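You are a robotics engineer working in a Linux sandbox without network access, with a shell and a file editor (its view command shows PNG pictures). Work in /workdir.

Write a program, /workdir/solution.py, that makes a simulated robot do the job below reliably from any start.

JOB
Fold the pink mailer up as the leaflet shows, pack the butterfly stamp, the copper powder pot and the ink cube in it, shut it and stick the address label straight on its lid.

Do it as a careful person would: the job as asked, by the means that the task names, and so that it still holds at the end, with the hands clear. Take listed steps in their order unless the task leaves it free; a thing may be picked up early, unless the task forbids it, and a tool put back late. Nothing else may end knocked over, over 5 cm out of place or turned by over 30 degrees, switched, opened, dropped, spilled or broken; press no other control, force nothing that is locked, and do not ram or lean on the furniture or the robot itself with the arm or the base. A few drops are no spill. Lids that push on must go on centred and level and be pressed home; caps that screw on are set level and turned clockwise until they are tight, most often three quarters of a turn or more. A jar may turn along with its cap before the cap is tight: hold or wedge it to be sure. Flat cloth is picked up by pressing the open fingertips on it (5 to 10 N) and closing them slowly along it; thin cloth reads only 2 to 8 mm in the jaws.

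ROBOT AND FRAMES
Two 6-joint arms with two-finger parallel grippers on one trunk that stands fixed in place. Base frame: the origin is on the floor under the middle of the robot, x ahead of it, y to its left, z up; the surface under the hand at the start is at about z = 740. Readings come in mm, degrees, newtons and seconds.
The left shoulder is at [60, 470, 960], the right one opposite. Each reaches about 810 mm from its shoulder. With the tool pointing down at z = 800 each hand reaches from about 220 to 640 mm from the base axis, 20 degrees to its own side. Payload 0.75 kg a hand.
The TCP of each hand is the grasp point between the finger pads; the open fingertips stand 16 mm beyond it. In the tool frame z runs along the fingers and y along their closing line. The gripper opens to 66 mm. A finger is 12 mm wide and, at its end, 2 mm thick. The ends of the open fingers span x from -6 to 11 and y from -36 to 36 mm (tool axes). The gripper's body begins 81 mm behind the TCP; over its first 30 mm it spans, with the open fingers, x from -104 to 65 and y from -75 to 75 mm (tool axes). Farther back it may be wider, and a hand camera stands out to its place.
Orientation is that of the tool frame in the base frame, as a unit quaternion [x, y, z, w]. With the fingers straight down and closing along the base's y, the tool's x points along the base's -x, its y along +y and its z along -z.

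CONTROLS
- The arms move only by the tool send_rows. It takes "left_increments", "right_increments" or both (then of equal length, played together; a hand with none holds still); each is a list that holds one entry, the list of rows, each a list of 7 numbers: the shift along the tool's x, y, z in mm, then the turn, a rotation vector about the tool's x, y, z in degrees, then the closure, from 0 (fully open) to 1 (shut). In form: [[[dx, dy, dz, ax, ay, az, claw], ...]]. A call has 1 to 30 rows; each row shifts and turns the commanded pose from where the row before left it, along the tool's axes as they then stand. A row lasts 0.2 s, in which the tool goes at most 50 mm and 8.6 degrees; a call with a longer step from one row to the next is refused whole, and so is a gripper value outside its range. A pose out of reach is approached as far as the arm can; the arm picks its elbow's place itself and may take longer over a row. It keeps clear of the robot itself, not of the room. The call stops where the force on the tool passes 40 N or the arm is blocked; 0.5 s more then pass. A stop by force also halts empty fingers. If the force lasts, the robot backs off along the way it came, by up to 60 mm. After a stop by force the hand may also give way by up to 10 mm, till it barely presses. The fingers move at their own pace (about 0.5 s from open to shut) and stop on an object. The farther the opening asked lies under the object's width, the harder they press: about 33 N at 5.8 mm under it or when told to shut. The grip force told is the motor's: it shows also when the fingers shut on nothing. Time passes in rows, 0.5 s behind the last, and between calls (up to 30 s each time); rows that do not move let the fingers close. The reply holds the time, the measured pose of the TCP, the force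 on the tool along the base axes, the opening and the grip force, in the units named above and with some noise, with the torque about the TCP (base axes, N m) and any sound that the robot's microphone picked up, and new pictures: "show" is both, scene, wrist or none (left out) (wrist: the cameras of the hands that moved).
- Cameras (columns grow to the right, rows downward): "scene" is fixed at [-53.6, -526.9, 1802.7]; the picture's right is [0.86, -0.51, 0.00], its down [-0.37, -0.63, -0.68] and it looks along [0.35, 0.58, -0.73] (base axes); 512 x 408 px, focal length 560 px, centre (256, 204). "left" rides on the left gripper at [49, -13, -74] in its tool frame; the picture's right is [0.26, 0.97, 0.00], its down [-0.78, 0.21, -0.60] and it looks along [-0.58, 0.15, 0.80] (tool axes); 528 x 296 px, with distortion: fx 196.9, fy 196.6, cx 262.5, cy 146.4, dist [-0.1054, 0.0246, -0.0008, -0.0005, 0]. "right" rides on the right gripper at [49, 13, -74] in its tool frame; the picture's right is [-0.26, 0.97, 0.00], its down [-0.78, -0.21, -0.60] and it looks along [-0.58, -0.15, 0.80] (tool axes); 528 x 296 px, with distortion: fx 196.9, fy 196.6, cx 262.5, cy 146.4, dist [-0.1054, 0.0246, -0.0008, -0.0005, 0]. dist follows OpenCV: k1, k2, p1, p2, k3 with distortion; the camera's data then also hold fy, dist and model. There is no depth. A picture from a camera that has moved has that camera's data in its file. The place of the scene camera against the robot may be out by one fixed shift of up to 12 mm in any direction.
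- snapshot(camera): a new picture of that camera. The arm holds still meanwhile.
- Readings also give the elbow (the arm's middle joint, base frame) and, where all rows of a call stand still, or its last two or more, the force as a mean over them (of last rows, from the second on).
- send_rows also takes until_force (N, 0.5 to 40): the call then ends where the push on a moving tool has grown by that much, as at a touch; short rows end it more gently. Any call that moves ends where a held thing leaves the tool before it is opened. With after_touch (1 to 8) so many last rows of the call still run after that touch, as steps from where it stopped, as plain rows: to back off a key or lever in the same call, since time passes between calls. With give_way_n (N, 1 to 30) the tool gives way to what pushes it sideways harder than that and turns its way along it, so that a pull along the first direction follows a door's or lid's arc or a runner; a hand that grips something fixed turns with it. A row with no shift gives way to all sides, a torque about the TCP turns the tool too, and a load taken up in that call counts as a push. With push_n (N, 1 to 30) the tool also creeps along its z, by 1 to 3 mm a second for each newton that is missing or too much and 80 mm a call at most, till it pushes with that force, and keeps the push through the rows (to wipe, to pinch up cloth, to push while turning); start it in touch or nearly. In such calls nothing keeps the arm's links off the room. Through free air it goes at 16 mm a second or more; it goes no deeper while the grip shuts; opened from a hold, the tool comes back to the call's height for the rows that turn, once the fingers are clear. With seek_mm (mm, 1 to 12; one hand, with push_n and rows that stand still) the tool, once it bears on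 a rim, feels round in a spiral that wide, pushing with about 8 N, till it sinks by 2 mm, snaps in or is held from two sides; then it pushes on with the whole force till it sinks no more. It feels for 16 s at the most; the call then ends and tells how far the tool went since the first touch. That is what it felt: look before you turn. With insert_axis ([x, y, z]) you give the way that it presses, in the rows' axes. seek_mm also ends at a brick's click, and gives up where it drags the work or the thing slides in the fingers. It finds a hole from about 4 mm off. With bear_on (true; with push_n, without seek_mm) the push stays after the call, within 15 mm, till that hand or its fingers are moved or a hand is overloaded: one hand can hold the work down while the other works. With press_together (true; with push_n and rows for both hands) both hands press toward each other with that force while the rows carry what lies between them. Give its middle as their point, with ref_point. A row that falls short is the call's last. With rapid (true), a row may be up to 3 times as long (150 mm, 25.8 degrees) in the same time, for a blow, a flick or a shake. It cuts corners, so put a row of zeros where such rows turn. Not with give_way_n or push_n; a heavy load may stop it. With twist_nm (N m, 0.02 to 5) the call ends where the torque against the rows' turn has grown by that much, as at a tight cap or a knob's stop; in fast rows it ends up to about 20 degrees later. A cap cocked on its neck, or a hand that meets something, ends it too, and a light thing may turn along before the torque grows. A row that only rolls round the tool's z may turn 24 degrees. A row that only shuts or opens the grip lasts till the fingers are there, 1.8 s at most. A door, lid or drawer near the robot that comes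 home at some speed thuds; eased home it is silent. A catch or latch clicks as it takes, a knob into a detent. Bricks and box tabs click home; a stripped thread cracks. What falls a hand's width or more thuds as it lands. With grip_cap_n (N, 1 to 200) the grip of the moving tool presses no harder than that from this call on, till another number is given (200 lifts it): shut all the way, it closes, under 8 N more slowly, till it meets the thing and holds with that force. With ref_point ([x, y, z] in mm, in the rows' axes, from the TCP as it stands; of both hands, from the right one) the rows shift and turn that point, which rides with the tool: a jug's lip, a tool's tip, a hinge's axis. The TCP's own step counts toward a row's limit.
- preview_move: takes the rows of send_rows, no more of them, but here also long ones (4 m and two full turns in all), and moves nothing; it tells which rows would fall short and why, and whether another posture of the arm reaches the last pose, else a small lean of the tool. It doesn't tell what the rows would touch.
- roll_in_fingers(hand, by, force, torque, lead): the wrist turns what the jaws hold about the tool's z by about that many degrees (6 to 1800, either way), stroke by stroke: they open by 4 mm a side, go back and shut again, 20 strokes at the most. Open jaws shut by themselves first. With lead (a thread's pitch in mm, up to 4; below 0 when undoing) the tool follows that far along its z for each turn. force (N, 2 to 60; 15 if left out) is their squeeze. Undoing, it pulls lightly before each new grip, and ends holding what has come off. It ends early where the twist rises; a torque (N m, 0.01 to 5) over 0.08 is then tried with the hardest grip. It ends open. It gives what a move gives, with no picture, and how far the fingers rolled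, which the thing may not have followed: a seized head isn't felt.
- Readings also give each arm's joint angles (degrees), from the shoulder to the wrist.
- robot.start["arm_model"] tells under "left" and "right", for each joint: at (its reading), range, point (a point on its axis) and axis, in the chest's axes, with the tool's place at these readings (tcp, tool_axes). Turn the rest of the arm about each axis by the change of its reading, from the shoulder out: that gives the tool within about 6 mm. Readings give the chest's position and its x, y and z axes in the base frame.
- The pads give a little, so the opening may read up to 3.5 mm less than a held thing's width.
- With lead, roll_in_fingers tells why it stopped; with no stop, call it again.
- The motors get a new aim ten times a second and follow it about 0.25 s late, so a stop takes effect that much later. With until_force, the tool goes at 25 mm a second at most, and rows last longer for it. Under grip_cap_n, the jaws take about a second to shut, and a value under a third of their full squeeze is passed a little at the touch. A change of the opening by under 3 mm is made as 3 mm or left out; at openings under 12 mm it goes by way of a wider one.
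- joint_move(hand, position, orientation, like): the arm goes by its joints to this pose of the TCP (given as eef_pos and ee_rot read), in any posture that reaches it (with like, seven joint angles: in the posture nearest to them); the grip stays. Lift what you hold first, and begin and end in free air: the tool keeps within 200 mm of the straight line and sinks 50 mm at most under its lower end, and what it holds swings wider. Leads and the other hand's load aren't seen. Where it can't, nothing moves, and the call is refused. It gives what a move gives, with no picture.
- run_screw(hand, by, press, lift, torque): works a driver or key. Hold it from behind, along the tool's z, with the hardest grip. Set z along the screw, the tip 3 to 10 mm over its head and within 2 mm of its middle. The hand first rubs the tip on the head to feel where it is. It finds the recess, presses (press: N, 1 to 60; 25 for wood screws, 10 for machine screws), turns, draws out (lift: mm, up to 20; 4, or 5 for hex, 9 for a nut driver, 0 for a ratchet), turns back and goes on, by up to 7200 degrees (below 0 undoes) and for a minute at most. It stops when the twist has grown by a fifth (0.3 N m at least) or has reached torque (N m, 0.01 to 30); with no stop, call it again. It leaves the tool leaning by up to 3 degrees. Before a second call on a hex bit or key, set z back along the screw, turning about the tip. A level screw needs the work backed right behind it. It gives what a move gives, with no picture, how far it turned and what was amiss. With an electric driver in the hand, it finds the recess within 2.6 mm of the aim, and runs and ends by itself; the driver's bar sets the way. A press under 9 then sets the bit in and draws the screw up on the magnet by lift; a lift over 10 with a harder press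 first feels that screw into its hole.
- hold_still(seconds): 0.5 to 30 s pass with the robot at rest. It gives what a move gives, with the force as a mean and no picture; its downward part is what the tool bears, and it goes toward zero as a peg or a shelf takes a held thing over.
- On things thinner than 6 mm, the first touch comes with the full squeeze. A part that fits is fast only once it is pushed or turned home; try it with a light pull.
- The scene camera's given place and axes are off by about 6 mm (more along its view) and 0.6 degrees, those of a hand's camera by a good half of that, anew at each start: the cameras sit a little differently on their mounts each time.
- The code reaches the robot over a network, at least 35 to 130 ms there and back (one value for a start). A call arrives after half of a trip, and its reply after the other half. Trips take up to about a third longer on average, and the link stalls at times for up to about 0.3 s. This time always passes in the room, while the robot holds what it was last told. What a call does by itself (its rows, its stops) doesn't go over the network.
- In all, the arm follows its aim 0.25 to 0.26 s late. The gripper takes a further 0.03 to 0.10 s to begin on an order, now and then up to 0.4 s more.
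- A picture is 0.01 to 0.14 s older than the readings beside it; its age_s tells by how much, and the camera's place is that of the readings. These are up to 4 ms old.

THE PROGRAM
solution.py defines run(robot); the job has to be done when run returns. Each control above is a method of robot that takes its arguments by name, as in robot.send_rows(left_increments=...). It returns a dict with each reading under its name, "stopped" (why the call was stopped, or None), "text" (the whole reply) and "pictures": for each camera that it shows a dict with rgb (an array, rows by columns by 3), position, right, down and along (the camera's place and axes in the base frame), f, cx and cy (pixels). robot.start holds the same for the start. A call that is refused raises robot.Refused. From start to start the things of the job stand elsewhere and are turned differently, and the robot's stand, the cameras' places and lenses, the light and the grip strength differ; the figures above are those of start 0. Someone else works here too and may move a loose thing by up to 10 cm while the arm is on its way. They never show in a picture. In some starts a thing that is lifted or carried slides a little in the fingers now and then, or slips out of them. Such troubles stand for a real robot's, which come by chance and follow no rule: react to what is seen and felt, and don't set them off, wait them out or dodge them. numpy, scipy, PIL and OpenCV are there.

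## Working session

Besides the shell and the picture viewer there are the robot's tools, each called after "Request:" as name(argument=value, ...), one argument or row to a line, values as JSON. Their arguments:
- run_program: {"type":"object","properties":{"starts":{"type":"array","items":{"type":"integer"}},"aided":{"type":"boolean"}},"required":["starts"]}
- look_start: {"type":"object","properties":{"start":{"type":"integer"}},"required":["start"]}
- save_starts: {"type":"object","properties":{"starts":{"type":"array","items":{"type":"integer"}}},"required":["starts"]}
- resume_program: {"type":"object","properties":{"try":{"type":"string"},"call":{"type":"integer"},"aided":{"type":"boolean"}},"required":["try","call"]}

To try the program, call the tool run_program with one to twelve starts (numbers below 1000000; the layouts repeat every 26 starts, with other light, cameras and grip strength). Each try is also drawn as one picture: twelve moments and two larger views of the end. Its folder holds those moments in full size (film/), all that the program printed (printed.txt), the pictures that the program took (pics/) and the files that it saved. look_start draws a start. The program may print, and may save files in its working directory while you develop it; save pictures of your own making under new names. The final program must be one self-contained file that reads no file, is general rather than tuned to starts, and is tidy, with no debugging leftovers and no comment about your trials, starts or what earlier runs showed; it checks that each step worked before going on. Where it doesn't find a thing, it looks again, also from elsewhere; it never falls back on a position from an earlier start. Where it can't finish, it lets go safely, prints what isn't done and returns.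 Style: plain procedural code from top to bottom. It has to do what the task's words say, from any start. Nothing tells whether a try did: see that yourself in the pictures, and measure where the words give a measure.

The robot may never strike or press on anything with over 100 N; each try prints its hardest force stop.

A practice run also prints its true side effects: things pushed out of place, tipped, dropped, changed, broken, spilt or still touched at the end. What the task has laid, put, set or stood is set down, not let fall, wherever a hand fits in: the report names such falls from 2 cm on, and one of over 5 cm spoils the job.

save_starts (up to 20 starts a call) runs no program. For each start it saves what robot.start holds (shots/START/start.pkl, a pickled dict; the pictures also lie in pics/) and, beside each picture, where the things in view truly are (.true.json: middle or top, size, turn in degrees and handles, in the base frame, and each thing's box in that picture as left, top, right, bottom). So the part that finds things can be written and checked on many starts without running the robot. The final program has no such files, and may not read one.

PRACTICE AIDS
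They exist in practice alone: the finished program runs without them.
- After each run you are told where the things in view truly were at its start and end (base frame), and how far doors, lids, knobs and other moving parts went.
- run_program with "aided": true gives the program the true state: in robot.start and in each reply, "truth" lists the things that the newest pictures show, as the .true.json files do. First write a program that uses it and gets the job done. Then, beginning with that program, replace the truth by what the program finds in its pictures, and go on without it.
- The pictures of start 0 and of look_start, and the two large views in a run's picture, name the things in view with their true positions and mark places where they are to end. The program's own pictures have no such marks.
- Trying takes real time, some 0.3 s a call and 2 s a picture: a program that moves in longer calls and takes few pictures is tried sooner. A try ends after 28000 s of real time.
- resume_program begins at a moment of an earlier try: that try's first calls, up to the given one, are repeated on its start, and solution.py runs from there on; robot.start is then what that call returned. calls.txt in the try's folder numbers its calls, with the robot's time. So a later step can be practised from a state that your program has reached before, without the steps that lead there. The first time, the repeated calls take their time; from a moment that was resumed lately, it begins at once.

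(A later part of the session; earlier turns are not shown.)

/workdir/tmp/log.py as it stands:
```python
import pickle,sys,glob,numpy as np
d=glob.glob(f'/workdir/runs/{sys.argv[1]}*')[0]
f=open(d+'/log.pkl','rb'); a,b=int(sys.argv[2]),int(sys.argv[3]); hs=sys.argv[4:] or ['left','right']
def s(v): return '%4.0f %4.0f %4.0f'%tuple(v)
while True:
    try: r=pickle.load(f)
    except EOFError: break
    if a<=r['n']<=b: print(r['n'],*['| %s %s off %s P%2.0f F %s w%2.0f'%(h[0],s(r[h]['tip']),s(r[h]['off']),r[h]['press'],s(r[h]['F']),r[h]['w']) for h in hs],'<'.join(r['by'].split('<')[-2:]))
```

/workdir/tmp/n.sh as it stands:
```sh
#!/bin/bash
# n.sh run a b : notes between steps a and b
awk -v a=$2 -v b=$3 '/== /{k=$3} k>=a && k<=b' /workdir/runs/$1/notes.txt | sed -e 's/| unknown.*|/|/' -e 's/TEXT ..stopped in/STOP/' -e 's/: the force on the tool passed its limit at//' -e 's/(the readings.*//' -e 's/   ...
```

```bash
cd /workdir && tmp/n.sh $(ls runs | tail -1) 13 15 190 | head -40; echo; tmp/n.sh 072_start3 22 25 200
```

```text
 296 == 13 crease the right side
 305 [396 146 -89] Lbe=90 Lfe=90 B=83 F=92 | moved [-0 -0 0] err [-0 -1 -0.1] Rout~3 Rtop~-1 Rin~-1 | crease_side:1625
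 311 probe heeled [0 1 0] Lbe=89 Lout=6 Lfe=90 Rfe=87 B=83 T=6 | l off [ 0 -1 1] w1.9 r off [-0 -1 -0] w65.5 
 315 probe up [-2 2 -1] Lbe=92 Rin=4 Rtop=5 Lfe=90 Rfe=89 Rout=84 | l off [1 0 0] w1.9 r off [ 2 3 -0] w65.9 
 317 probe 70 [-2 2 -2] Lbe=92 Rin=7 Lfe=90 Rtop=76 Rfe=89 Rout=79 Rbe=91 | l off [1 0 0] w1.9 r off [ 1 4 -2] w57.7 
 320 probe 76 [-2 2 -2] Lbe=92 Rin=14 Lfe=90 Rtop=82 Rfe=89 F=91 Rout=84 | l off [1 2 2] w1.9 r off [2 6 6] w34.8 
 322 probe 118 [-2 2 -2] Lbe=92 Rin=59 Rtop=74 Rfe=89 Rout=85 Lfe=90 Rbe=90 F=91 | l off [1 2 2] w1.9 r off [-0 4 4] w9.2 
 326 [394 146 -90] Lbe=91 Lfe=90 B=92 F=91 Rin=28 | moved [-3 -0 -1] err [-1 -2 0.6] Rout~47 Rtop~50 Rin~18 | crease_side:1643
 326 == 14 roll the right side over
 329 [394 147 -91] Lbe=91 Lfe=90 B=79 F=91 Rin=28 | moved [ 0 1 -0] err [-1 -1 0.5] Rout~47 Rtop~50 Rin~19 | roll_side:1667
 335 probe over [ 1 1 -1] Lbe=92 Rtop=68 Rin=37 Rout=80 Rfe=89 Lfe=90 Rbe=89 | l off [1 2 2] w1.9 r off [-0 0 1] w48.5 
 338 probe backed [ 1 1 -1] Lbe=92 Rtop=67 Rin=51 Rout=90 Rfe=90 Lfe=90 Rbe=90 | l off [1 2 2] w1.9 r off [3 6 4] w36.6 
 339 STOP row 12 (right hand): the held thing left the tool; the commanded pose is now the measured one']
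 342 probe curl [2 1 1] Lbe=91 Rin=81 Rout=89 Rfe=89 Rtop=75 Rbe=90 Lfe=90 | l off [1 2 2] w1.9 r off [-3 1 6] w30.0 
 345 probe pinch [ 1 3 -1] Lbe=92 Rin=108 Rout=90 Rfe=90 Rtop=72 Rbe=90 Lfe=90 | l off [-0 2 2] w1.9 r off [2 2 0] w8.5 
 352 probe free [ 0 1 -1] Lbe=92 Rtop=77 Lfe=90 Rin=102 Rout=90 Rfe=90 Rbe=90 | l off [2 2 3] w1.9 r off [ 2 3 -0] w32.6 
 356 TEXT ['heard: click']
 362 [392 147 -92] Lbe=93 Lfe=90 B=91 F=90 | moved [-2 -0 -1] err [-1 -1 0.2] Rout~89 Rtop~90 Rin~90 | roll_side:1695
 362 == 15 latch the right side

 574 == 22 fold the left wing
 577 [397 -3 -83] Ltop=93 Rtop=92 Lout=90 Lin=86 Rout=90 Rin=87 | moved [ 0 2 -0] err [0 0 0.1] | fold_left_wing:1791
 591 probe left wing [ 3 -0 -0] Lwing=172 lid=2 Ltop=93 Lin=86 Lout=90 B=90 Rtop=92 Rin=87 | l off [-1 -1 -4] w6.1 r off [0 2 2] w1.8 CLICK
 594 == 23 fold the right wing
 601 STOP row 23 (right hand): the held thing left the tool; the commanded pose is now the measured one']
 602 STOP row 2 (right hand): the held thing left the tool; the commanded pose is now the measured one']
 606 probe right wing [10 -3 3] Lwing=172 Rwing=172 Ltop=93 Rtop=92 Lin=86 Lout=90 B=90 Rin=87 | l off [-0 1 0] w5.9 r off [6 5 0] w7.4 CLICK
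 611 [405 -10 -83] Lwing=172 Ltop=93 Lin=86 Lout=90 B=90 Rwing=103 F=90 Rtop=92 | moved [ 7 -7 0] err [ 1 -2 -1.3] | fold_right_wing:1811
 611 == 24 fold the tuck flap
 620 probe tuck [-1 1 1] Lwing=172 tuck=35 lid=7 Ltop=93 Rwing=103 Lin=86 Lout=90 B=90 Rtop=92 F=90 | l off [ 3 -7 -1] w6.4 r off [-1 14 27] w0.0 CLICK
 628 [414 -12 -80] Lwing=104 Ltop=93 Rwing=103 tuck=17 Rtop=92 Lout=90 Lin=86 Rout=90 Rin=87 | moved [10 -2 3] err [ 0 -0 0.3] | fold_tuck_flap:1824
 630 [415 -12 -80] Lwing=104 Ltop=93 Rwing=103 tuck=17 Rtop=92 Lout=90 Lin=86 Rout=90 Rin=87 | moved [ 0 0 -0] err [0 0 0.3] | fold_tuck_flap:1817
 638 probe left wing [ 7 -31 -5] Lwing=104 Ltop=93 Lout=90 Lin=86 tuck=17 B=90 F=90 Rwing=103 Rtop=92 | l off [ 1 1 -1] w0.0 r off [ 0 -1 2] w66.0 CLICK
 646 [422 -44 -86] Rwing=103 tuck=17 Lwing=104 Rtop=92 Ltop=93 Lout=90 Rout=90 Rin=87 Lin=86 | moved [ 7 -32 -6] err [ 1 -1 -0.1] tuck~23 | 
 649 [422 -44 -86] Rwing=103 Lwing=104 Rtop=92 tuck=17 Ltop=93 Rout=90 Rin=87 Lout=90 Lin=86 | moved [-0 0 -0] err [ 0 -1 -0.2] tuck~23 | fold_tuck_flap:1817
 655 probe left wing [ 3 -32 -6] Lwing=105 Ltop=93 Lout=90 Lin=86 tuck=17 B=90 Rwing=103 F=90 Rtop=92 | l off [ 2 -0 0] w0.0 r off [ 1 -1 1] w66.0 CLICK
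 663 [425 -78 -92] Rwing=103 tuck=17 Rtop=92 Lwing=104 Ltop=93 Rout=90 Rin=87 Lout=90 Lin=86 | moved [ 3 -34 -6] err [ 0 -0 -0] tuck~23 | 
```

```bash
cd /workdir && cat src/b_vision.py
```

```text
# ---------------------------------------------------------------- vision
HALF = [(0, 252.7), (54, 252.7), (62.2, 249.6), (68, 244.6), (71.6, 238.2), (73.1, 231), (73.2, 205.9), (78.2, 205.9),
        (78.2, 198.9), (121.8, 183.7), (121.8, 150.1), (113.9, 136.4), (105.7, 124.9), (97.5, 116.4), (88, 109.7),
        (79, 106.7), (79, 105.3), (86, 105.3), (86, 103.3), (108.5, 101.5), (133.2, 87.2), (133.2, 58.6), (129.6, 54.4),
        (130, 53.2), (142.9, 53.2), (142.9, 49.5), (200.3, 46.2), (200.3, 9.2), (203.1, 7.2)]
HALF += [(x, -y) for x, y in HALF[:16:-1]] + [(11, -105.3), (9.5, -99.6), (5.5, -95.6), (0, -94.1)]


def edge_points(poly, step):
    P, N = [], []
    for a, b in zip(poly, poly[1:]):
        L = np.linalg.norm(b - a)
        n = max(1, int(L / step))
        P += [a + (b - a) * (i + 0.5) / n for i in range(n)]
        N += [[(a - b)[1] / L, (b - a)[0] / L]] * n
    return np.array(P), np.array(N)


BLANK = np.array(HALF + [(-x, y) for x, y in HALF[-2::-1]], float)
RIM, RIM_NORMAL = edge_points(BLANK, 0.5)
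RIM_TREE = cKDTree(RIM)


def cam_pose(pic):
    return np.array(pic['position'], float), square(np.array([pic['right'], pic['down'], pic['along']]).T)


def project(pic, q):
    z = np.maximum(q[..., 2], 1e-3)
    x, y = q[..., 0] / z, q[..., 1] / z
    if 'dist' in pic:
        k1, k2, p1, p2, _ = pic['dist']
        r2 = np.minimum(x * x + y * y, 6)
        k = 1 + k1 * r2 + k2 * r2 * r2
        x, y = x * k + 2 * p1 * x * y + p2 * (r2 + 2 * x * x), y * k + p1 * (r2 + 2 * y * y) + 2 * p2 * x * y
    return np.stack([pic['f'] * x + pic['cx'], pic.get('fy', pic['f']) * y + pic['cy']], -1)


def rays(pic, uv):
    uv = np.asarray(uv, float).reshape(-1, 2)
    x = xd = (uv[:, 0] - pic['cx']) / pic['f']
    y = yd = (uv[:, 1] - pic['cy']) / pic.get('fy', pic['f'])
    if 'dist' in pic:
        k1, k2, p1, p2, _ = pic['dist']
        for _ in range(20):
            r2 = x * x + y * y
            k = 1 + k1 * r2 + k2 * r2 * r2
            x, y = (xd - 2 * p1 * x * y - p2 * (r2 + 2 * x * x)) / k, (yd - p1 * (r2 + 2 * y * y) - 2 * p2 * x * y) / k
    return np.stack([x, y, np.ones_like(x)], -1)


def dark_mask(rgb):
    """Where a picture shows the robot or something else that is dark and colourless."""
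    return cv2.morphologyEx((~lit(rgb, 0.42) & (colours(rgb)[1] < 0.25) | ~lit(rgb, 0.25)).astype(np.uint8), cv2.MORPH_OPEN, np.ones((3, 3)))


def colours(rgb):
    """How pink and how red each pixel is, whatever its brightness."""
    L = np.log(cv2.GaussianBlur(rgb.astype(np.float32), (0, 0), 0.7) + 6)
    return L[..., 2] + 0.6 * L[..., 0] - 1.6 * L[..., 1], L[..., 0] - L[..., 1]


def card_colour(rgb):
    """The pinkness of the card in a picture that shows much of the flat blank."""
    pinkness = colours(rgb)[0][lit(rgb, 0.42)]
    return np.median(pinkness[pinkness > np.percentile(pinkness, 97) - 0.15])


def lit(rgb, share):
    v = cv2.GaussianBlur(rgb.max(-1).astype(np.float32), (0, 0), 0.7)
    return v > share * np.percentile(v, 85)


def card_share(rgb, level):
    """How much of each pixel is pink card; along its edges by the mix of the colours on either side."""
    mix = cv2.GaussianBlur(rgb.astype(np.float32) @ np.float32([0.45, -1.45, 1]), (0, 0), 0.6)
    pinkness, redness = colours(rgb)
    pink = cv2.morphologyEx(((pinkness > level - 0.14) & (redness > 0.1) & lit(rgb, 0.25)).astype(np.uint8), cv2.MORPH_OPEN, np.ones((3, 3)))
    core, near = cv2.erode(pink, np.ones((3, 3))), cv2.dilate(pink, np.ones((7, 7)))
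    rest = 1 - np.maximum(near, cv2.dilate(dark_mask(rgb), np.ones((5, 5))))
    high, low = [cv2.GaussianBlur(mix * w, (0, 0), 4) / (cv2.GaussianBlur(w.astype(np.float32), (0, 0), 4) + 1e-6) for w in (core, rest)]
    share = np.clip((mix - low) / np.maximum(high - low, 4), 0, 1) * near
    return np.maximum(share, cv2.erode(pink, np.ones((5, 5))))


def pink_edge(rgb, level):
    """Points on the outline of the card."""
    big = cv2.resize(card_share(rgb, level), None, fx=4, fy=4, interpolation=cv2.INTER_LINEAR) > 0.5
    lines = cv2.findContours(big.astype(np.uint8), cv2.RETR_EXTERNAL, cv2.CHAIN_APPROX_NONE)[0]
    uv = (np.vstack([[[0, 0]]] + [c[:, 0] for c in lines if cv2.contourArea(c) > 1000])[::8] + 0.5) / 4
    clear = cv2.erode(1 - dark_mask(rgb), np.ones((9, 9)), borderValue=0)
    return uv[clear[uv[:, 1].astype(int), uv[:, 0].astype(int)] > 0]


def view(h):
    """A new picture of a hand's camera with the arm's readings."""
    pic = dict(S['robot'].snapshot(camera=h)['pictures'][h])
    c, C = cam_pose(pic)
    p, R = S[h]['read']
    pic.update(hand=h, q=S[h]['q'].copy(), seat=(R.T @ (c - p), R.T @ C))
    return pic


def camera(pic, zero=None, mount=None):
    arm = S[pic['hand']]
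    zero = arm['zero'] if zero is None else zero
    mount = arm['mount'] if mount is None else mount
    p, R = fk(arm, pic['q'] + zero)[:2]
    return p + R @ (pic['seat'][0] + mount[:3]), R @ rotv(mount[3:]) @ pic['seat'][1]


def make_panels():
    """Each panel: its parent, a point on its crease, the direction it lies in, and its outline on the flat blank."""
    def both(half):
        return half + [(-u, v) for u, v in half[::-1]]
    ear = [(84.8, 53.4), (129.6, 54.4), (133.2, 58.6), (133.2, 87.2), (108.5, 101.5), (84.8, 103.3)]
    panels = {
        'base': (None, (0, 51.5), (0, -1), both([(88.2, -51.5), (88.2, 51.5)])),
        'front': ('base', (0, -51.5), (0, -1), both([(84.8, -51.5), (86, -105.3), (11, -105.3), (9.5, -99.6), (5.5, -95.6), (1, -94.1)])),
        'back': ('base', (0, 51.5), (0, 1), both([(84.8, 51.5), (86, 105.0)])),
        'lid': ('back', (0, 104.6), (0, 1), both([(78.6, 104.6), (78.2, 205.4)])),
        'tuck': ('lid', (0, 204.7), (0, 1), both([(73.2, 204.7), (73.1, 231), (71.6, 238.2), (68, 244.6), (62.2, 249.6), (54, 252.7)]))}
    for h, s in SIDE.items():
        for name, parent, crease, outline in (
                ('front ear', 'front', 84.8, [(u, -v) for u, v in ear]),
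                ('back ear', 'back', 84.8, ear),
                ('outer', 'base', 88.2, [(88.2, -53.2), (142.2, -53.2), (142.2, 53.2), (88.2, 53.2)]),
                ('top', h + ' outer', 141.25, [(141.25, -49.5), (148.1, -49.2), (148.1, 49.2), (141.25, 49.5)]),
                ('inner', h + ' top', 148.1, [(148.1, -49.2), (200.3, -46.2), (200.3, -9.2), (203.1, -7.2), (203.1, 7.2),
                                              (200.3, 9.2), (200.3, 46.2), (148.1, 49.2)]),
                ('wing', 'lid', 76.8, [(76.8, 106.3), (88, 109.7), (97.5, 116.4), (105.7, 124.9), (113.9, 136.4), (121.8, 150.1),
                                       (121.8, 183.7), (76.8, 199.4)])):
            panels[h + ' ' + name] = (parent, (s * crease, 0), (s, 0), [(s * u, v) for u, v in outline])
    return panels


PANELS = make_panels()
INDEX = {name: 3 + i for i, name in enumerate(PANELS)}  # the mailer's parameters are x, y, yaw and its creases' angles
NOISE = 12.0
PANEL_EDGE = {name: np.pad(edge_points(np.array(panel[3] + panel[3][:1], float), 3)[0], ((0, 0), (0, 1))) for name, panel in PANELS.items()}


def panel_frames(fold, place):
    """For each panel the turn and shift that take its flat (u, v, 0) to the base frame."""
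    frames = {None: (Rz(place[2]), np.array([place[0], place[1], TABLE + CARD / 2]))}
    for name, (parent, crease, out, _) in PANELS.items():
        R, t = frames[parent]
        Q = rotv(np.radians(fold.get(name, 0.0)) * np.array([out[1], -out[0], 0]))
        c = np.array([crease[0], crease[1], 0])
        frames[name] = R @ Q, t + R @ (c - Q @ c)
    del frames[None]
    return frames


def panel_masks(outline):
    """A panel on the flat blank, one pixel a millimetre with u = v = 0 at (210, 110), softened for each coarseness."""
    fine = np.zeros((370 * 8, 420 * 8), np.uint8)
    cv2.fillPoly(fine, [np.int32(np.round((np.array(outline) + [210.5, 110.5]) * 8 - 0.5))], 255)
    mask = cv2.resize(fine, (420, 370), interpolation=cv2.INTER_AREA).astype(np.float32) / 255
    return {k: cv2.GaussianBlur(mask, (0, 0), 0.8 * k) for k in (1, 2, 4)}


PANEL_MASKS = {name: panel_masks(panel[3]) for name, panel in PANELS.items()}


def shrunk(image, k):
    return cv2.resize(image, None, fx=1 / k, fy=1 / k, interpolation=cv2.INTER_AREA)


def read_card(pic):
    """A picture at coarseness 1, 2 and 4, with each pixel's ray, weight and weighted share of card."""
    card = card_share(pic['rgb'], S[pic['hand']]['pink'])
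    weight = 1 - cv2.dilate(dark_mask(pic['rgb']), np.ones((5, 5))).astype(np.float32)
    rows, columns = card.shape
    D = rays(pic, np.mgrid[:columns, :rows].T + 0.5).reshape(rows, columns, 3).astype(np.float32)
    return {k: dict(pic, k=k, pose=camera(pic), rays=shrunk(D, k), weight=shrunk(weight, k), card=shrunk(card * weight, k)) for k in (1, 2, 4)}


def draw_mailer(pic, frames):
    """The share of card that each pixel would show."""
    c, C = pic['pose']
    card = np.zeros_like(pic['card'])
    for name, (R, t) in frames.items():
        uv = project(pic, (PANEL_EDGE[name][::4] @ R.T + t - c) @ C) / pic['k']
        (x0, y0), (x1, y1) = np.maximum([uv.min(0) - 4, uv.max(0) + 5], 0).astype(int)
        box, eye = np.s_[y0:y1, x0:x1], (R.T @ (c - t)).astype(np.float32)
        if card[box].size and abs(eye[2]) > CARD:
            D = cv2.transform(pic['rays'][box], R.T @ C)
            k = -eye[2] / (D[..., 2] + 1e-9)
            card[box] += (k > 0) * cv2.remap(PANEL_MASKS[name][pic['k']], eye[0] + 210 + k * D[..., 0], eye[1] + 110 + k * D[..., 1], cv2.INTER_LINEAR)
    return np.minimum(card, 1)


def unlike(views, x, k, blur=0.8):
    """Pixel by pixel, how the mailer with place and angles x differs from the pictures."""
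    frames = panel_frames(dict(zip(PANELS, x[3:])), x[:3])
    return k * np.concatenate([cv2.GaussianBlur(draw_mailer(v[k], frames) * v[k]['weight'] - v[k]['card'], (0, 0), blur).ravel() for v in views])


def cost(r, x, prior):
    return r @ r + NOISE * np.log1p(((x - prior[0]) / prior[1]) ** 2).sum()


def scan(views, x, prior, i, grid):
    """The best of x and of its variants that have the values of a grid from index i on."""
    options = [x] + [np.r_[x[:i], values, x[i + np.size(values):]] for values in grid]
    return min(options, key=lambda y: cost(unlike(views, y, 4), y, prior))


def refine(views, x, prior, free, k, rounds, blur=0.8):
    """Damped Gauss-Newton steps on some of the parameters, each drawn toward what is expected of it."""
    r = unlike(views, x, k, blur)
    for _ in range(rounds):
        J = np.array([unlike(views, x + k * e, k, blur) - unlike(views, x - k * e, k, blur) for e in np.eye(len(x))[free]]) / (2 * k)
        pull = (NOISE / (prior[1] ** 2 + (x - prior[0]) ** 2))[free]
        step = np.zeros(len(x))
        step[free] = -np.linalg.solve(J @ J.T + np.diag(pull + 0.02), J @ r + pull * (x - prior[0])[free])
        options = [(r, x)] + [(unlike(views, x + f * step, k, blur), x + f * step) for f in (0.4, 1, 2)]
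        r, better = min(options, key=lambda option: cost(*option, prior))
        x, change = better, np.abs(better - x).max()
        if change < 0.25 * k:
            break
    return x


def fit_place(views, x, prior, reach=100):
    x = scan(views, x, prior, 0, x[:2] + reach * np.mgrid[-1:1:9j, -1:1:9j].reshape(2, -1).T)
    x = scan(views, x, prior, 2, x[2] + np.arange(-40, 41, 8))
    return refine(views, x, prior, [0, 1, 2], 4, 8, 1.5)


def fit_creases(views, x, prior, creases):
    """Try each crease at all angles; the three of a side go together."""
    for name in creases:
        grid = np.arange(0, 31, 5) if name == 'base' else np.arange(-40, 131, 8)
        if name.endswith('outer'):
            grid = [(a, min(0.7 * b, 90), max(0.3 * b, b - 90)) for a in range(0, 91, 10) for b in range(0, 181, 20)]
        if not name.endswith(('top', 'inner')):
            x = scan(views, x, prior, INDEX[name], grid)
    return x


def believed(creases=()):
    """The mailer's place and angles as last known, and how far each may be out."""
    return np.r_[S['place'], [S['fold'][name] for name in PANELS]], np.r_[15, 15, 6, [15 if name in creases else 2 for name in PANELS]]


def confirmed(views, x):
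    """The share of the mailer's outline that the pictures fill with card."""
    drawn = [draw_mailer(v[2], panel_frames(dict(zip(PANELS, x[3:])), x[:3])) for v in views]
    return sum(np.sum(d * v[2]['card']) for d, v in zip(drawn, views)) / (sum(np.sum(d * v[2]['weight']) for d, v in zip(drawn, views)) + 30)


def fit_mailer(views, creases):
    """The parameters of the mailer that explain the pictures best; the creases named may have moved far."""
    prior = believed(creases)
    starts = prior[0], fit_creases(views, prior[0], prior, creases)
    options = [fit_creases(views, fit_place(views, x, prior), prior, creases) for x in starts[:1 + np.any(starts[0] != starts[1])]]
    x = min(options, key=lambda y: cost(unlike(views, y, 4), y, prior))
    free = [0, 1, 2] + [INDEX[name] for name in PANELS if name in creases or name not in S['latched'] + ['base']]
    for k, rounds in ((4, 4), (2, 3), (1, 2)):
        x = refine(views, x, prior, free, k, rounds)
    return x


def locate(hands):
    """Measure the mailer's place and the creases that are being worked on with the cameras of some hands."""
    views = [read_card(view(h)) for h in hands]
    x = fit_mailer(views, S['creases'])
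    if confirmed(views, x) < 0.6:
        return False
    S['place'] = np.r_[x[:2], wrap(x[2])]
    S['fold'].update({name: x[INDEX[name]] for name in S['creases']})
    S['fold']['base'] = max(S['fold']['base'], 0)
    return True


def find_blank():
    """Find the flat blank anywhere in front of the robot."""
    pics = [view(h) for h in HANDS]
    for pic in pics:
        S[pic['hand']]['pink'] = card_colour(pic['rgb'])
    views, prior = [read_card(pic) for pic in pics], believed()
    x = scan(views, prior[0], prior, 0, np.mgrid[240:561:40, -200:241:40, -180:180:20].reshape(3, -1).T)
    x = fit_place(views, x, prior, 40)
    S['place'] = np.r_[x[:2], wrap(x[2])]
    return confirmed(views, x) > 0.6


def on_blank(pic, c, C, place):
    D = pic['rays'] @ C.T
    t = (TABLE + CARD - c[2]) / np.minimum(D[:, 2], -1e-2)
    P = (c + D * t[:, None] - [place[0], place[1], 0]) @ Rz(place[2])
    return P[:, :2], t * np.linalg.norm(pic['rays'], axis=1) / pic['f']


def fit_camera(pic, place):
    """Pose of the camera from the outline of the flat blank, and its information matrix."""
    c, C = camera(pic)
    x = np.zeros(6)
    W = np.diag([15.0 ** -2] * 3 + [0.08 ** -2] * 3)
    steps = np.diag([1e-2] * 3 + [1e-4] * 3)
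    for scale in (14, 12, 10, 8, 6, 4, 3, 2, 2, 1.5, 1, 1, 1, 1):
        P, px = on_blank(pic, c + x[:3], rotv(x[3:]) @ C, place)
        d, j = RIM_TREE.query(P)
        r = ((P - RIM[j]) * RIM_NORMAL[j]).sum(1) / px
        J = np.stack([((on_blank(pic, c + (x + e)[:3], rotv((x + e)[3:]) @ C, place)[0] - P) * RIM_NORMAL[j]).sum(1) / px / e.max()
                      for e in steps], 1)
        w = 1 / (1 + (d / px / scale) ** 2) ** 2 / scale ** 2 / 2
        H = J.T @ (J * w[:, None])
        x -= np.linalg.solve(H + W, J.T @ (w * r) + W @ x)
    return c + x[:3], rotv(x[3:]) @ C, H, int(np.sum(d / px < 1))


def calibrate(pics):
    """Joint zeros, camera mounts and the blank's place from pictures of the flat blank."""
    seen, prior = [], believed()
    for h in HANDS:
        S[h]['pink'] = np.median([card_colour(pic['rgb']) for pic in pics if pic['hand'] == h])
    for pic in pics:
        place = fit_place([read_card(pic)], prior[0], prior, 60)[:3]
        pic['rays'] = rays(pic, pink_edge(pic['rgb'], S[pic['hand']]['pink']))
        c, C, H, count = fit_camera(pic, place)
        noise = np.linalg.inv(H + 1e-6 * np.eye(6)) + np.diag([0.6 ** 2] * 3 + [0.003 ** 2] * 3)
        if count > 80:
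            seen.append((pic, c - np.r_[place[:2], 0], C, place[2], np.linalg.cholesky(np.linalg.inv(noise)).T))
    if any(sum(pic['hand'] == h for pic, *_ in seen) < 4 for h in HANDS):
        return False
    spread = np.r_[np.tile(np.r_[np.radians([1, 0.6, 0.6, 2.5, 2.5, 2.5]), [4] * 3, np.radians([0.3] * 3)], 2), 40, 40, 8]

    def misfit(x):
        x, out = x * spread, [x]
        place = S['place'] + x[24:]
        for pic, c, C, yaw, L in seen:
            k, Y = 12 * HANDS.index(pic['hand']), Rz(place[2] - yaw)
            c1, C1 = camera(pic, x[k:k + 6], x[k + 6:k + 12])
            out.append(L @ np.r_[c1 - Y @ c - np.r_[place[:2], 0], logr(C1 @ (Y @ C).T)])
        return np.concatenate(out)

    fit = least_squares(misfit, np.zeros(27), loss='soft_l1', f_scale=2.0)
    S['chi'] = np.sqrt(2 * fit.cost / len(fit.fun)), len(seen)
    if fit.cost > 2 * len(fit.fun):
        return False
    x = fit.x * spread
    for k, h in enumerate(HANDS):
        S[h]['zero'], S[h]['mount'] = x[12 * k:12 * k + 6], x[12 * k + 6:12 * k + 12]
    S['place'] += x[24:]
    return True


def patch(x0, x1, y0, y1):
    return [(x0, y0), (x1, y0), (x1, y1), (x0, y1)]


def ring(radius):
    return [(radius * cos(a), radius * sin(a)) for a in range(0, 360, 10)]


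WING = [(1, 1), (7, 12.5), (12, 15.5), (17, 16.3), (20.5, 12.5), (19.5, 6.5), (15.2, 0), (16.4, -7), (15, -13.3), (9.7, -16.3), (4.5, -13), (1, -4),
        (5, -12.3), (9.7, -14.5), (13.3, -12), (14.4, -6.7), (13.3, 0), (17.5, 7), (18.5, 12), (16.3, 14.4), (12, 14.3), (7.3, 11.8)]
WOOD, SHADE, INK = (160, 125, 78), (105, 62, 72), (45, 42, 38)
# each thing from above: the radius that is compared, the grounds it may lie on, and its coloured shapes
LOOKS = {STAMP: (32, (WOOD, SHADE), [((190, 162, 110), patch(-25, 25, -20, 20)), ((145, 122, 84), ring(8)), (INK, patch(-1.4, 1.4, -7, 5)),
                                     (INK, WING), (INK, [(-x, y) for x, y in WING])]),
         POT: (28, (WOOD, SHADE), [((55, 55, 56), ring(22))]),
         CUBE: (26, (WOOD, SHADE), [((190, 186, 176), patch(-18, 18, -3, 18)), ((95, 93, 88), patch(-14, 14, 3, 11)), ((80, 120, 165), patch(-18, 18, -18, -3))]),
         LABEL: (58, ((60, 62, 66), (215, 145, 160)), [((225, 225, 222), patch(-35, 35, -45, 45)), ((150, 150, 150), patch(-30, 28, 31, 40)),
                                                     ((195, 195, 193), patch(-30, 10, -7, 25)), ((125, 125, 125), patch(-24, 24, -35, -18))])}
SURE = {STAMP: 0.45, POT: 0.58, CUBE: 0.5, LABEL: 0.68}


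def tones(rgb):
    L = np.log(rgb.astype(np.float32) + 15)
    return L @ np.float32([[0.2, 2, 0], [0.6, -2, -1.2], [0.2, 0, 1.2]])


def pattern(name, ground, yaw, step):
    """The tones of a thing on a ground, less their mean, with pixels `step` mm wide, and the disc that they fill."""
    radius, _, shapes = LOOKS[name]
    n = radius // step
    rgb = np.full((8 * n, 8 * n, 3), ground, np.uint8)
    for colour, outline in shapes:
        cv2.fillPoly(rgb, [np.int32(np.round(np.array(outline) @ Rz(yaw)[:2, :2].T * 4 / step + 4 * n - 0.5))], colour)
    T = tones(cv2.GaussianBlur(shrunk(rgb, 4), (0, 0), 0.8))
    disc = (np.hypot(*np.mgrid[-n:n, -n:n] + 0.5) < n).astype(np.float32)
    return (T - T[disc > 0].mean(0)) * disc[..., None], disc


def from_above(pic, middle, yaw, half):
    """The level plane round a point as the picture shows it, one pixel a millimetre."""
    c, C = camera(pic)
    P = middle + np.pad(np.mgrid[-half:half, -half:half].T + 0.5, ((0, 0), (0, 0), (0, 1))) @ Rz(yaw).T
    return cv2.remap(pic['rgb'], np.float32(project(pic, (P - c) @ C) - 0.5), None, cv2.INTER_LINEAR, borderMode=cv2.BORDER_REPLICATE)


def likeness(product, variance, T):
    """The correlation of a pattern with an image; faint contrast counts for less."""
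    return product / np.sqrt((np.maximum(variance, 0) + 0.1 * np.sum(T ** 2)) * np.sum(T ** 2))


def in_sight(pic, middle, half):
    """Which points of a level grid, 2 mm fine, a picture shows from steeply above."""
    c, C = camera(pic)
    D = middle - c + np.pad(np.mgrid[-half:half + 1:2, -half:half + 1:2].T, ((0, 0), (0, 0), (0, 1)))
    uv = project(pic, D @ C)
    return (np.hypot(D[..., 0], D[..., 1]) < -1.4 * D[..., 2]) & (uv > 10).all(-1) & (uv < np.array(pic['rgb'].shape[1::-1]) - 10).all(-1)


def match(pic, name, middle, half):
    """How well a thing's top is matched in a picture within `half` of a point, and its middle and turn there."""
    radius, grounds, _ = LOOKS[name]
    image, shown = tones(shrunk(from_above(pic, middle, 0, half + radius), 2)), in_sight(pic, middle, half)
    disc = pattern(name, grounds[0], 0, 2)[1]
    total = sum(cv2.matchTemplate(image[..., i], disc, cv2.TM_CCORR) ** 2 for i in range(3))
    variance = cv2.matchTemplate((image ** 2).sum(-1), disc, cv2.TM_CCORR) - total / disc.sum()
    options = []
    for ground in grounds:
        for yaw in range(0, 1 if name == POT else 360, 12):
            T = pattern(name, ground, yaw, 2)[0]
            _, value, _, corner = cv2.minMaxLoc(shown * likeness(cv2.matchTemplate(image, T, cv2.TM_CCORR), variance, T))
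            options.append((value, corner, yaw, ground))
    value, corner, yaw, ground = max(options)
    T, disc = pattern(name, ground, 0, 1)

    def mismatch(x):
        seen = tones(from_above(pic, np.r_[x[:2], middle[2]], x[2], radius))[disc > 0]
        return -likeness(np.sum(seen * T[disc > 0]), np.sum((seen - seen.mean(0)) ** 2), T)

    x = np.r_[middle[:2] + 2 * np.array(corner) - half, yaw]
    fit = minimize(mismatch, x, method='Nelder-Mead', options=dict(initial_simplex=x + np.eye(4, 3) * [2, 2, 6], xatol=0.1, fatol=1e-3))
    return min(-fit.fun, value + 0.2), np.r_[fit.x[:2], middle[2]], fit.x[2]


def spot(name, h, top=None):
    """Look for a thing round a point, by default where it was last seen."""
    score, *seen = match(view(h), name, S['seen'][name][0] if top is None else top, 110)
    if score > SURE[name]:
        S['seen'][name] = tuple(seen)
    return score > SURE[name]
```

```bash
cd /workdir && python3 tmp/log.py 072_start3 608 622; for s in 16 9 13; do tmp/n.sh 072_start$s 22 24 170 | grep -v '==' | grep -v STOP; echo; done
```

```text
608 | l  -45   53  110 off    2   -2    0 P 7 F   -1   -2    0 w 6 | r  130   37  170 off    4   -0   -0 P 0 F   -1   -0   -6 w43 leave_wing<fold_right_wing:1810
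609 | l  -45   53  110 off    2   -2    0 P 7 F   -1   -1    1 w 6 | r  137  -64  192 off   -3   32   -8 P 0 F   -6   10   -1 w66 look<fold_right_wing:1811
610 | l  -45   53  110 off    2   -2    0 P 7 F   -1   -1    1 w 6 | r  140  -98  200 off    0   -1   -0 P 0 F   -7    9    0 w66 look<fold_right_wing:1811
612 | l  -52   47  110 off    2   -2   -0 P10 F    0   -0   15 w 6 | r  132 -105  200 off    0   -0    0 P 0 F   -6    7   -1 w66 hold_lid<fold_tuck_flap:1817
613 | l  -52   47  110 off    2   -2   -0 P10 F    1    0   15 w 6 | r  132 -106  200 off    0   -1    0 P 0 F   -6    6   -1 w66 hold_lid<fold_tuck_flap:1817
614 | l  -52   47  110 off    2   -2   -0 P10 F   -0   -1   15 w 6 | r  131 -105  226 off   -1    0    1 P 0 F    0    2   -6 w66 descend<fold_tuck_flap:1818
615 | l  -52   47  110 off    2   -2   -0 P10 F    1   -1   16 w 6 | r    3   80  225 off    2   -0    1 P 0 F    3   -4    1 w 0 descend<fold_tuck_flap:1818
616 | l  -52   47  110 off    2   -2   -0 P10 F    0    0   16 w 6 | r    0   81  185 off    0    0   -2 P 0 F   -1    3    4 w 0 descend<fold_tuck_flap:1818
617 | l  -52   47  110 off    2   -2   -0 P10 F   -0   -0   16 w 6 | r    0   80  182 off    0   -1   -5 P 0 F   -8   14   -1 w 0 descend<fold_tuck_flap:1818
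618 | l  -53   47  110 off    2   -2   -0 P10 F    1   -1   16 w 6 | r   -1   81  188 off   -1    0    1 P 0 F   -0    0   -6 w 0 descend<fold_tuck_flap:1818
619 | l  -52   42  109 off    3   -7   -1 P10 F   -5   -5   20 w 6 | r   -1   39  162 off   -1   14   27 P 0 F    5   -2   12 w 0 glide<fold_tuck_flap:1819
621 | l  -51   43  109 off    3   -6   -1 P10 F    2   -0   14 w 6 | r    1   34  222 off    1    1    0 P 0 F   -1    1   -6 w 0 glide<fold_tuck_flap:1821
622 | l -125   36  110 off    1   -2   -4 P 0 F    7    8   -7 w43 | r    1   35  229 off    1    2    7 P 0 F   -0   -1   -5 w 0 leave_wing<fold_tuck_flap:1823
 576 [396 9 -89] Rtop=78 Ltop=82 Rout=90 Rin=100 Lout=90 Lin=97 | moved [ 0 -0 -0] err [-2 1 0.2] | fold_left_wing:1791
 591 probe left wing [ 4 -1 -1] Lwing=172 Ltop=82 Lin=97 Lout=90 B=90 Rtop=78 Rin=100 | l off [-0 -2 1] w6.2 r off [1 2 1] w1.8 CLICK
 602 probe right wing [ 5 -3 -0] Lwing=172 Rwing=13 Ltop=82 Rtop=78 Lin=97 Rin=100 Lout=90 Rout=90 | l off [ 1 -2 0] w5.9 r off [1 1 0] w1.8 CLICK
 610 [405 -3 -84] Lwing=172 Ltop=82 Lin=97 Lout=90 B=90 F=90 Rwing=15 Rtop=78 | moved [ 9 -11 5] err [ 1 2 -2.4] Rwing~5 | 
 620 probe right wing [-1 2 2] Lwing=172 Rwing=172 lid=3 Rtop=78 Ltop=82 Lin=97 Rin=100 Lout=90 Rout=90 T=3 | l off [ 1 -0 0] w5.7 r off [1 0 2] w5.5 CLICK
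 625 [407 3 -85] Lwing=172 lid=2 Ltop=82 Lin=97 Lout=90 B=90 Rwing=94 F=90 Rtop=78 T=3 | moved [ 2 5 -1] err [ 3 3 -2.4] Rwing~100 | fold_right_wing:1811
 634 probe tuck [-1 -2 2] Lwing=172 tuck=105 lid=6 Ltop=82 Rwing=94 Lin=97 Lout=90 B=90 Rtop=78 F=90 T=4 | l off [ 1 -0 -0] w5.7 r off [-3 3 21] w0.0 CLICK
 642 [413 4 -85] Lwing=104 Rwing=94 Ltop=82 tuck=54 Rtop=78 Lout=90 Lin=97 Rout=90 Rin=100 | moved [6 2 0] err [-1 1 -0.1] | fold_tuck_flap:1824

 736 [397 0 -88] Ltop=94 Rtop=78 Lout=90 Lin=85 Rout=90 Rin=101 | moved [1 1 0] err [ 1 -0 -0.1] | fold_left_wing:1791
 750 probe left wing [ 3 -2 -1] Lwing=172 Ltop=94 Lin=85 Lout=90 B=90 Rtop=78 Rin=101 | l off [-1 -2 -0] w5.7 r off [2 2 0] w1.9 CLICK
 760 probe right wing [ 8 -6 3] Lwing=172 Rwing=172 Ltop=94 Rtop=78 Lin=85 Rin=102 Lout=90 Rout=90 | l off [-0 -0 -0] w5.4 r off [ 8 6 -3] w7.3 CLICK
 765 [405 -7 -88] Lwing=172 Ltop=94 Lin=85 Lout=90 B=90 Rwing=101 F=90 Rtop=78 | moved [ 8 -7 -0] err [ 1 -1 -1.5] | fold_right_wing:1811
 773 probe tuck [-0 1 2] Lwing=172 tuck=109 lid=4 Rwing=101 Ltop=94 Lin=85 Lout=90 B=90 Rtop=78 Rin=102 | l off [ 2 -3 -1] w5.4 r off [ 1 3 16] w0.0 CLICK
 781 [413 -9 -88] Lwing=104 Rwing=101 Ltop=94 Rtop=78 tuck=56 Lout=90 Rout=90 Rin=102 Lin=85 | moved [ 8 -2 1] err [ 1 0 -0.1] | fold_tuck_flap:1824

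 549 [397 5 -89] Ltop=94 Rtop=82 Lout=90 Lin=85 Rout=90 Rin=97 | moved [1 0 0] err [-1 -1 -0.1] | fold_left_wing:1791
 565 probe left wing [ 2 -2 -0] Lwing=172 Ltop=94 Lin=85 Lout=90 B=90 Rtop=82 Rin=97 | l off [-0 -2 1] w5.8 r off [ 3 1 -0] w1.7 CLICK
 577 probe right wing [ 8 -6 3] Lwing=172 Rwing=172 Ltop=94 Rtop=82 Lin=85 Lout=90 Rin=97 B=90 | l off [1 1 0] w5.4 r off [4 5 1] w7.8 CLICK
 582 [402 -2 -89] Lwing=172 Ltop=94 Lin=85 Lout=90 B=90 Rwing=102 F=90 Rtop=82 | moved [ 6 -7 0] err [-0 0 -1.7] | fold_right_wing:1811
 591 probe tuck [ 2 -0 2] Lwing=172 tuck=106 lid=3 Ltop=94 Rwing=102 Lin=85 Lout=90 B=90 Rtop=82 F=90 | l off [ 2 -2 -0] w5.4 r off [ 0 1 16] w0.0 CLICK
 599 [410 -2 -88] Lwing=104 Rwing=101 Ltop=94 tuck=55 Rtop=82 Lout=90 Lin=85 Rout=90 Rin=97 | moved [ 8 -0 1] err [-0 -0 -0.4] | fold_tuck_flap:1824
```

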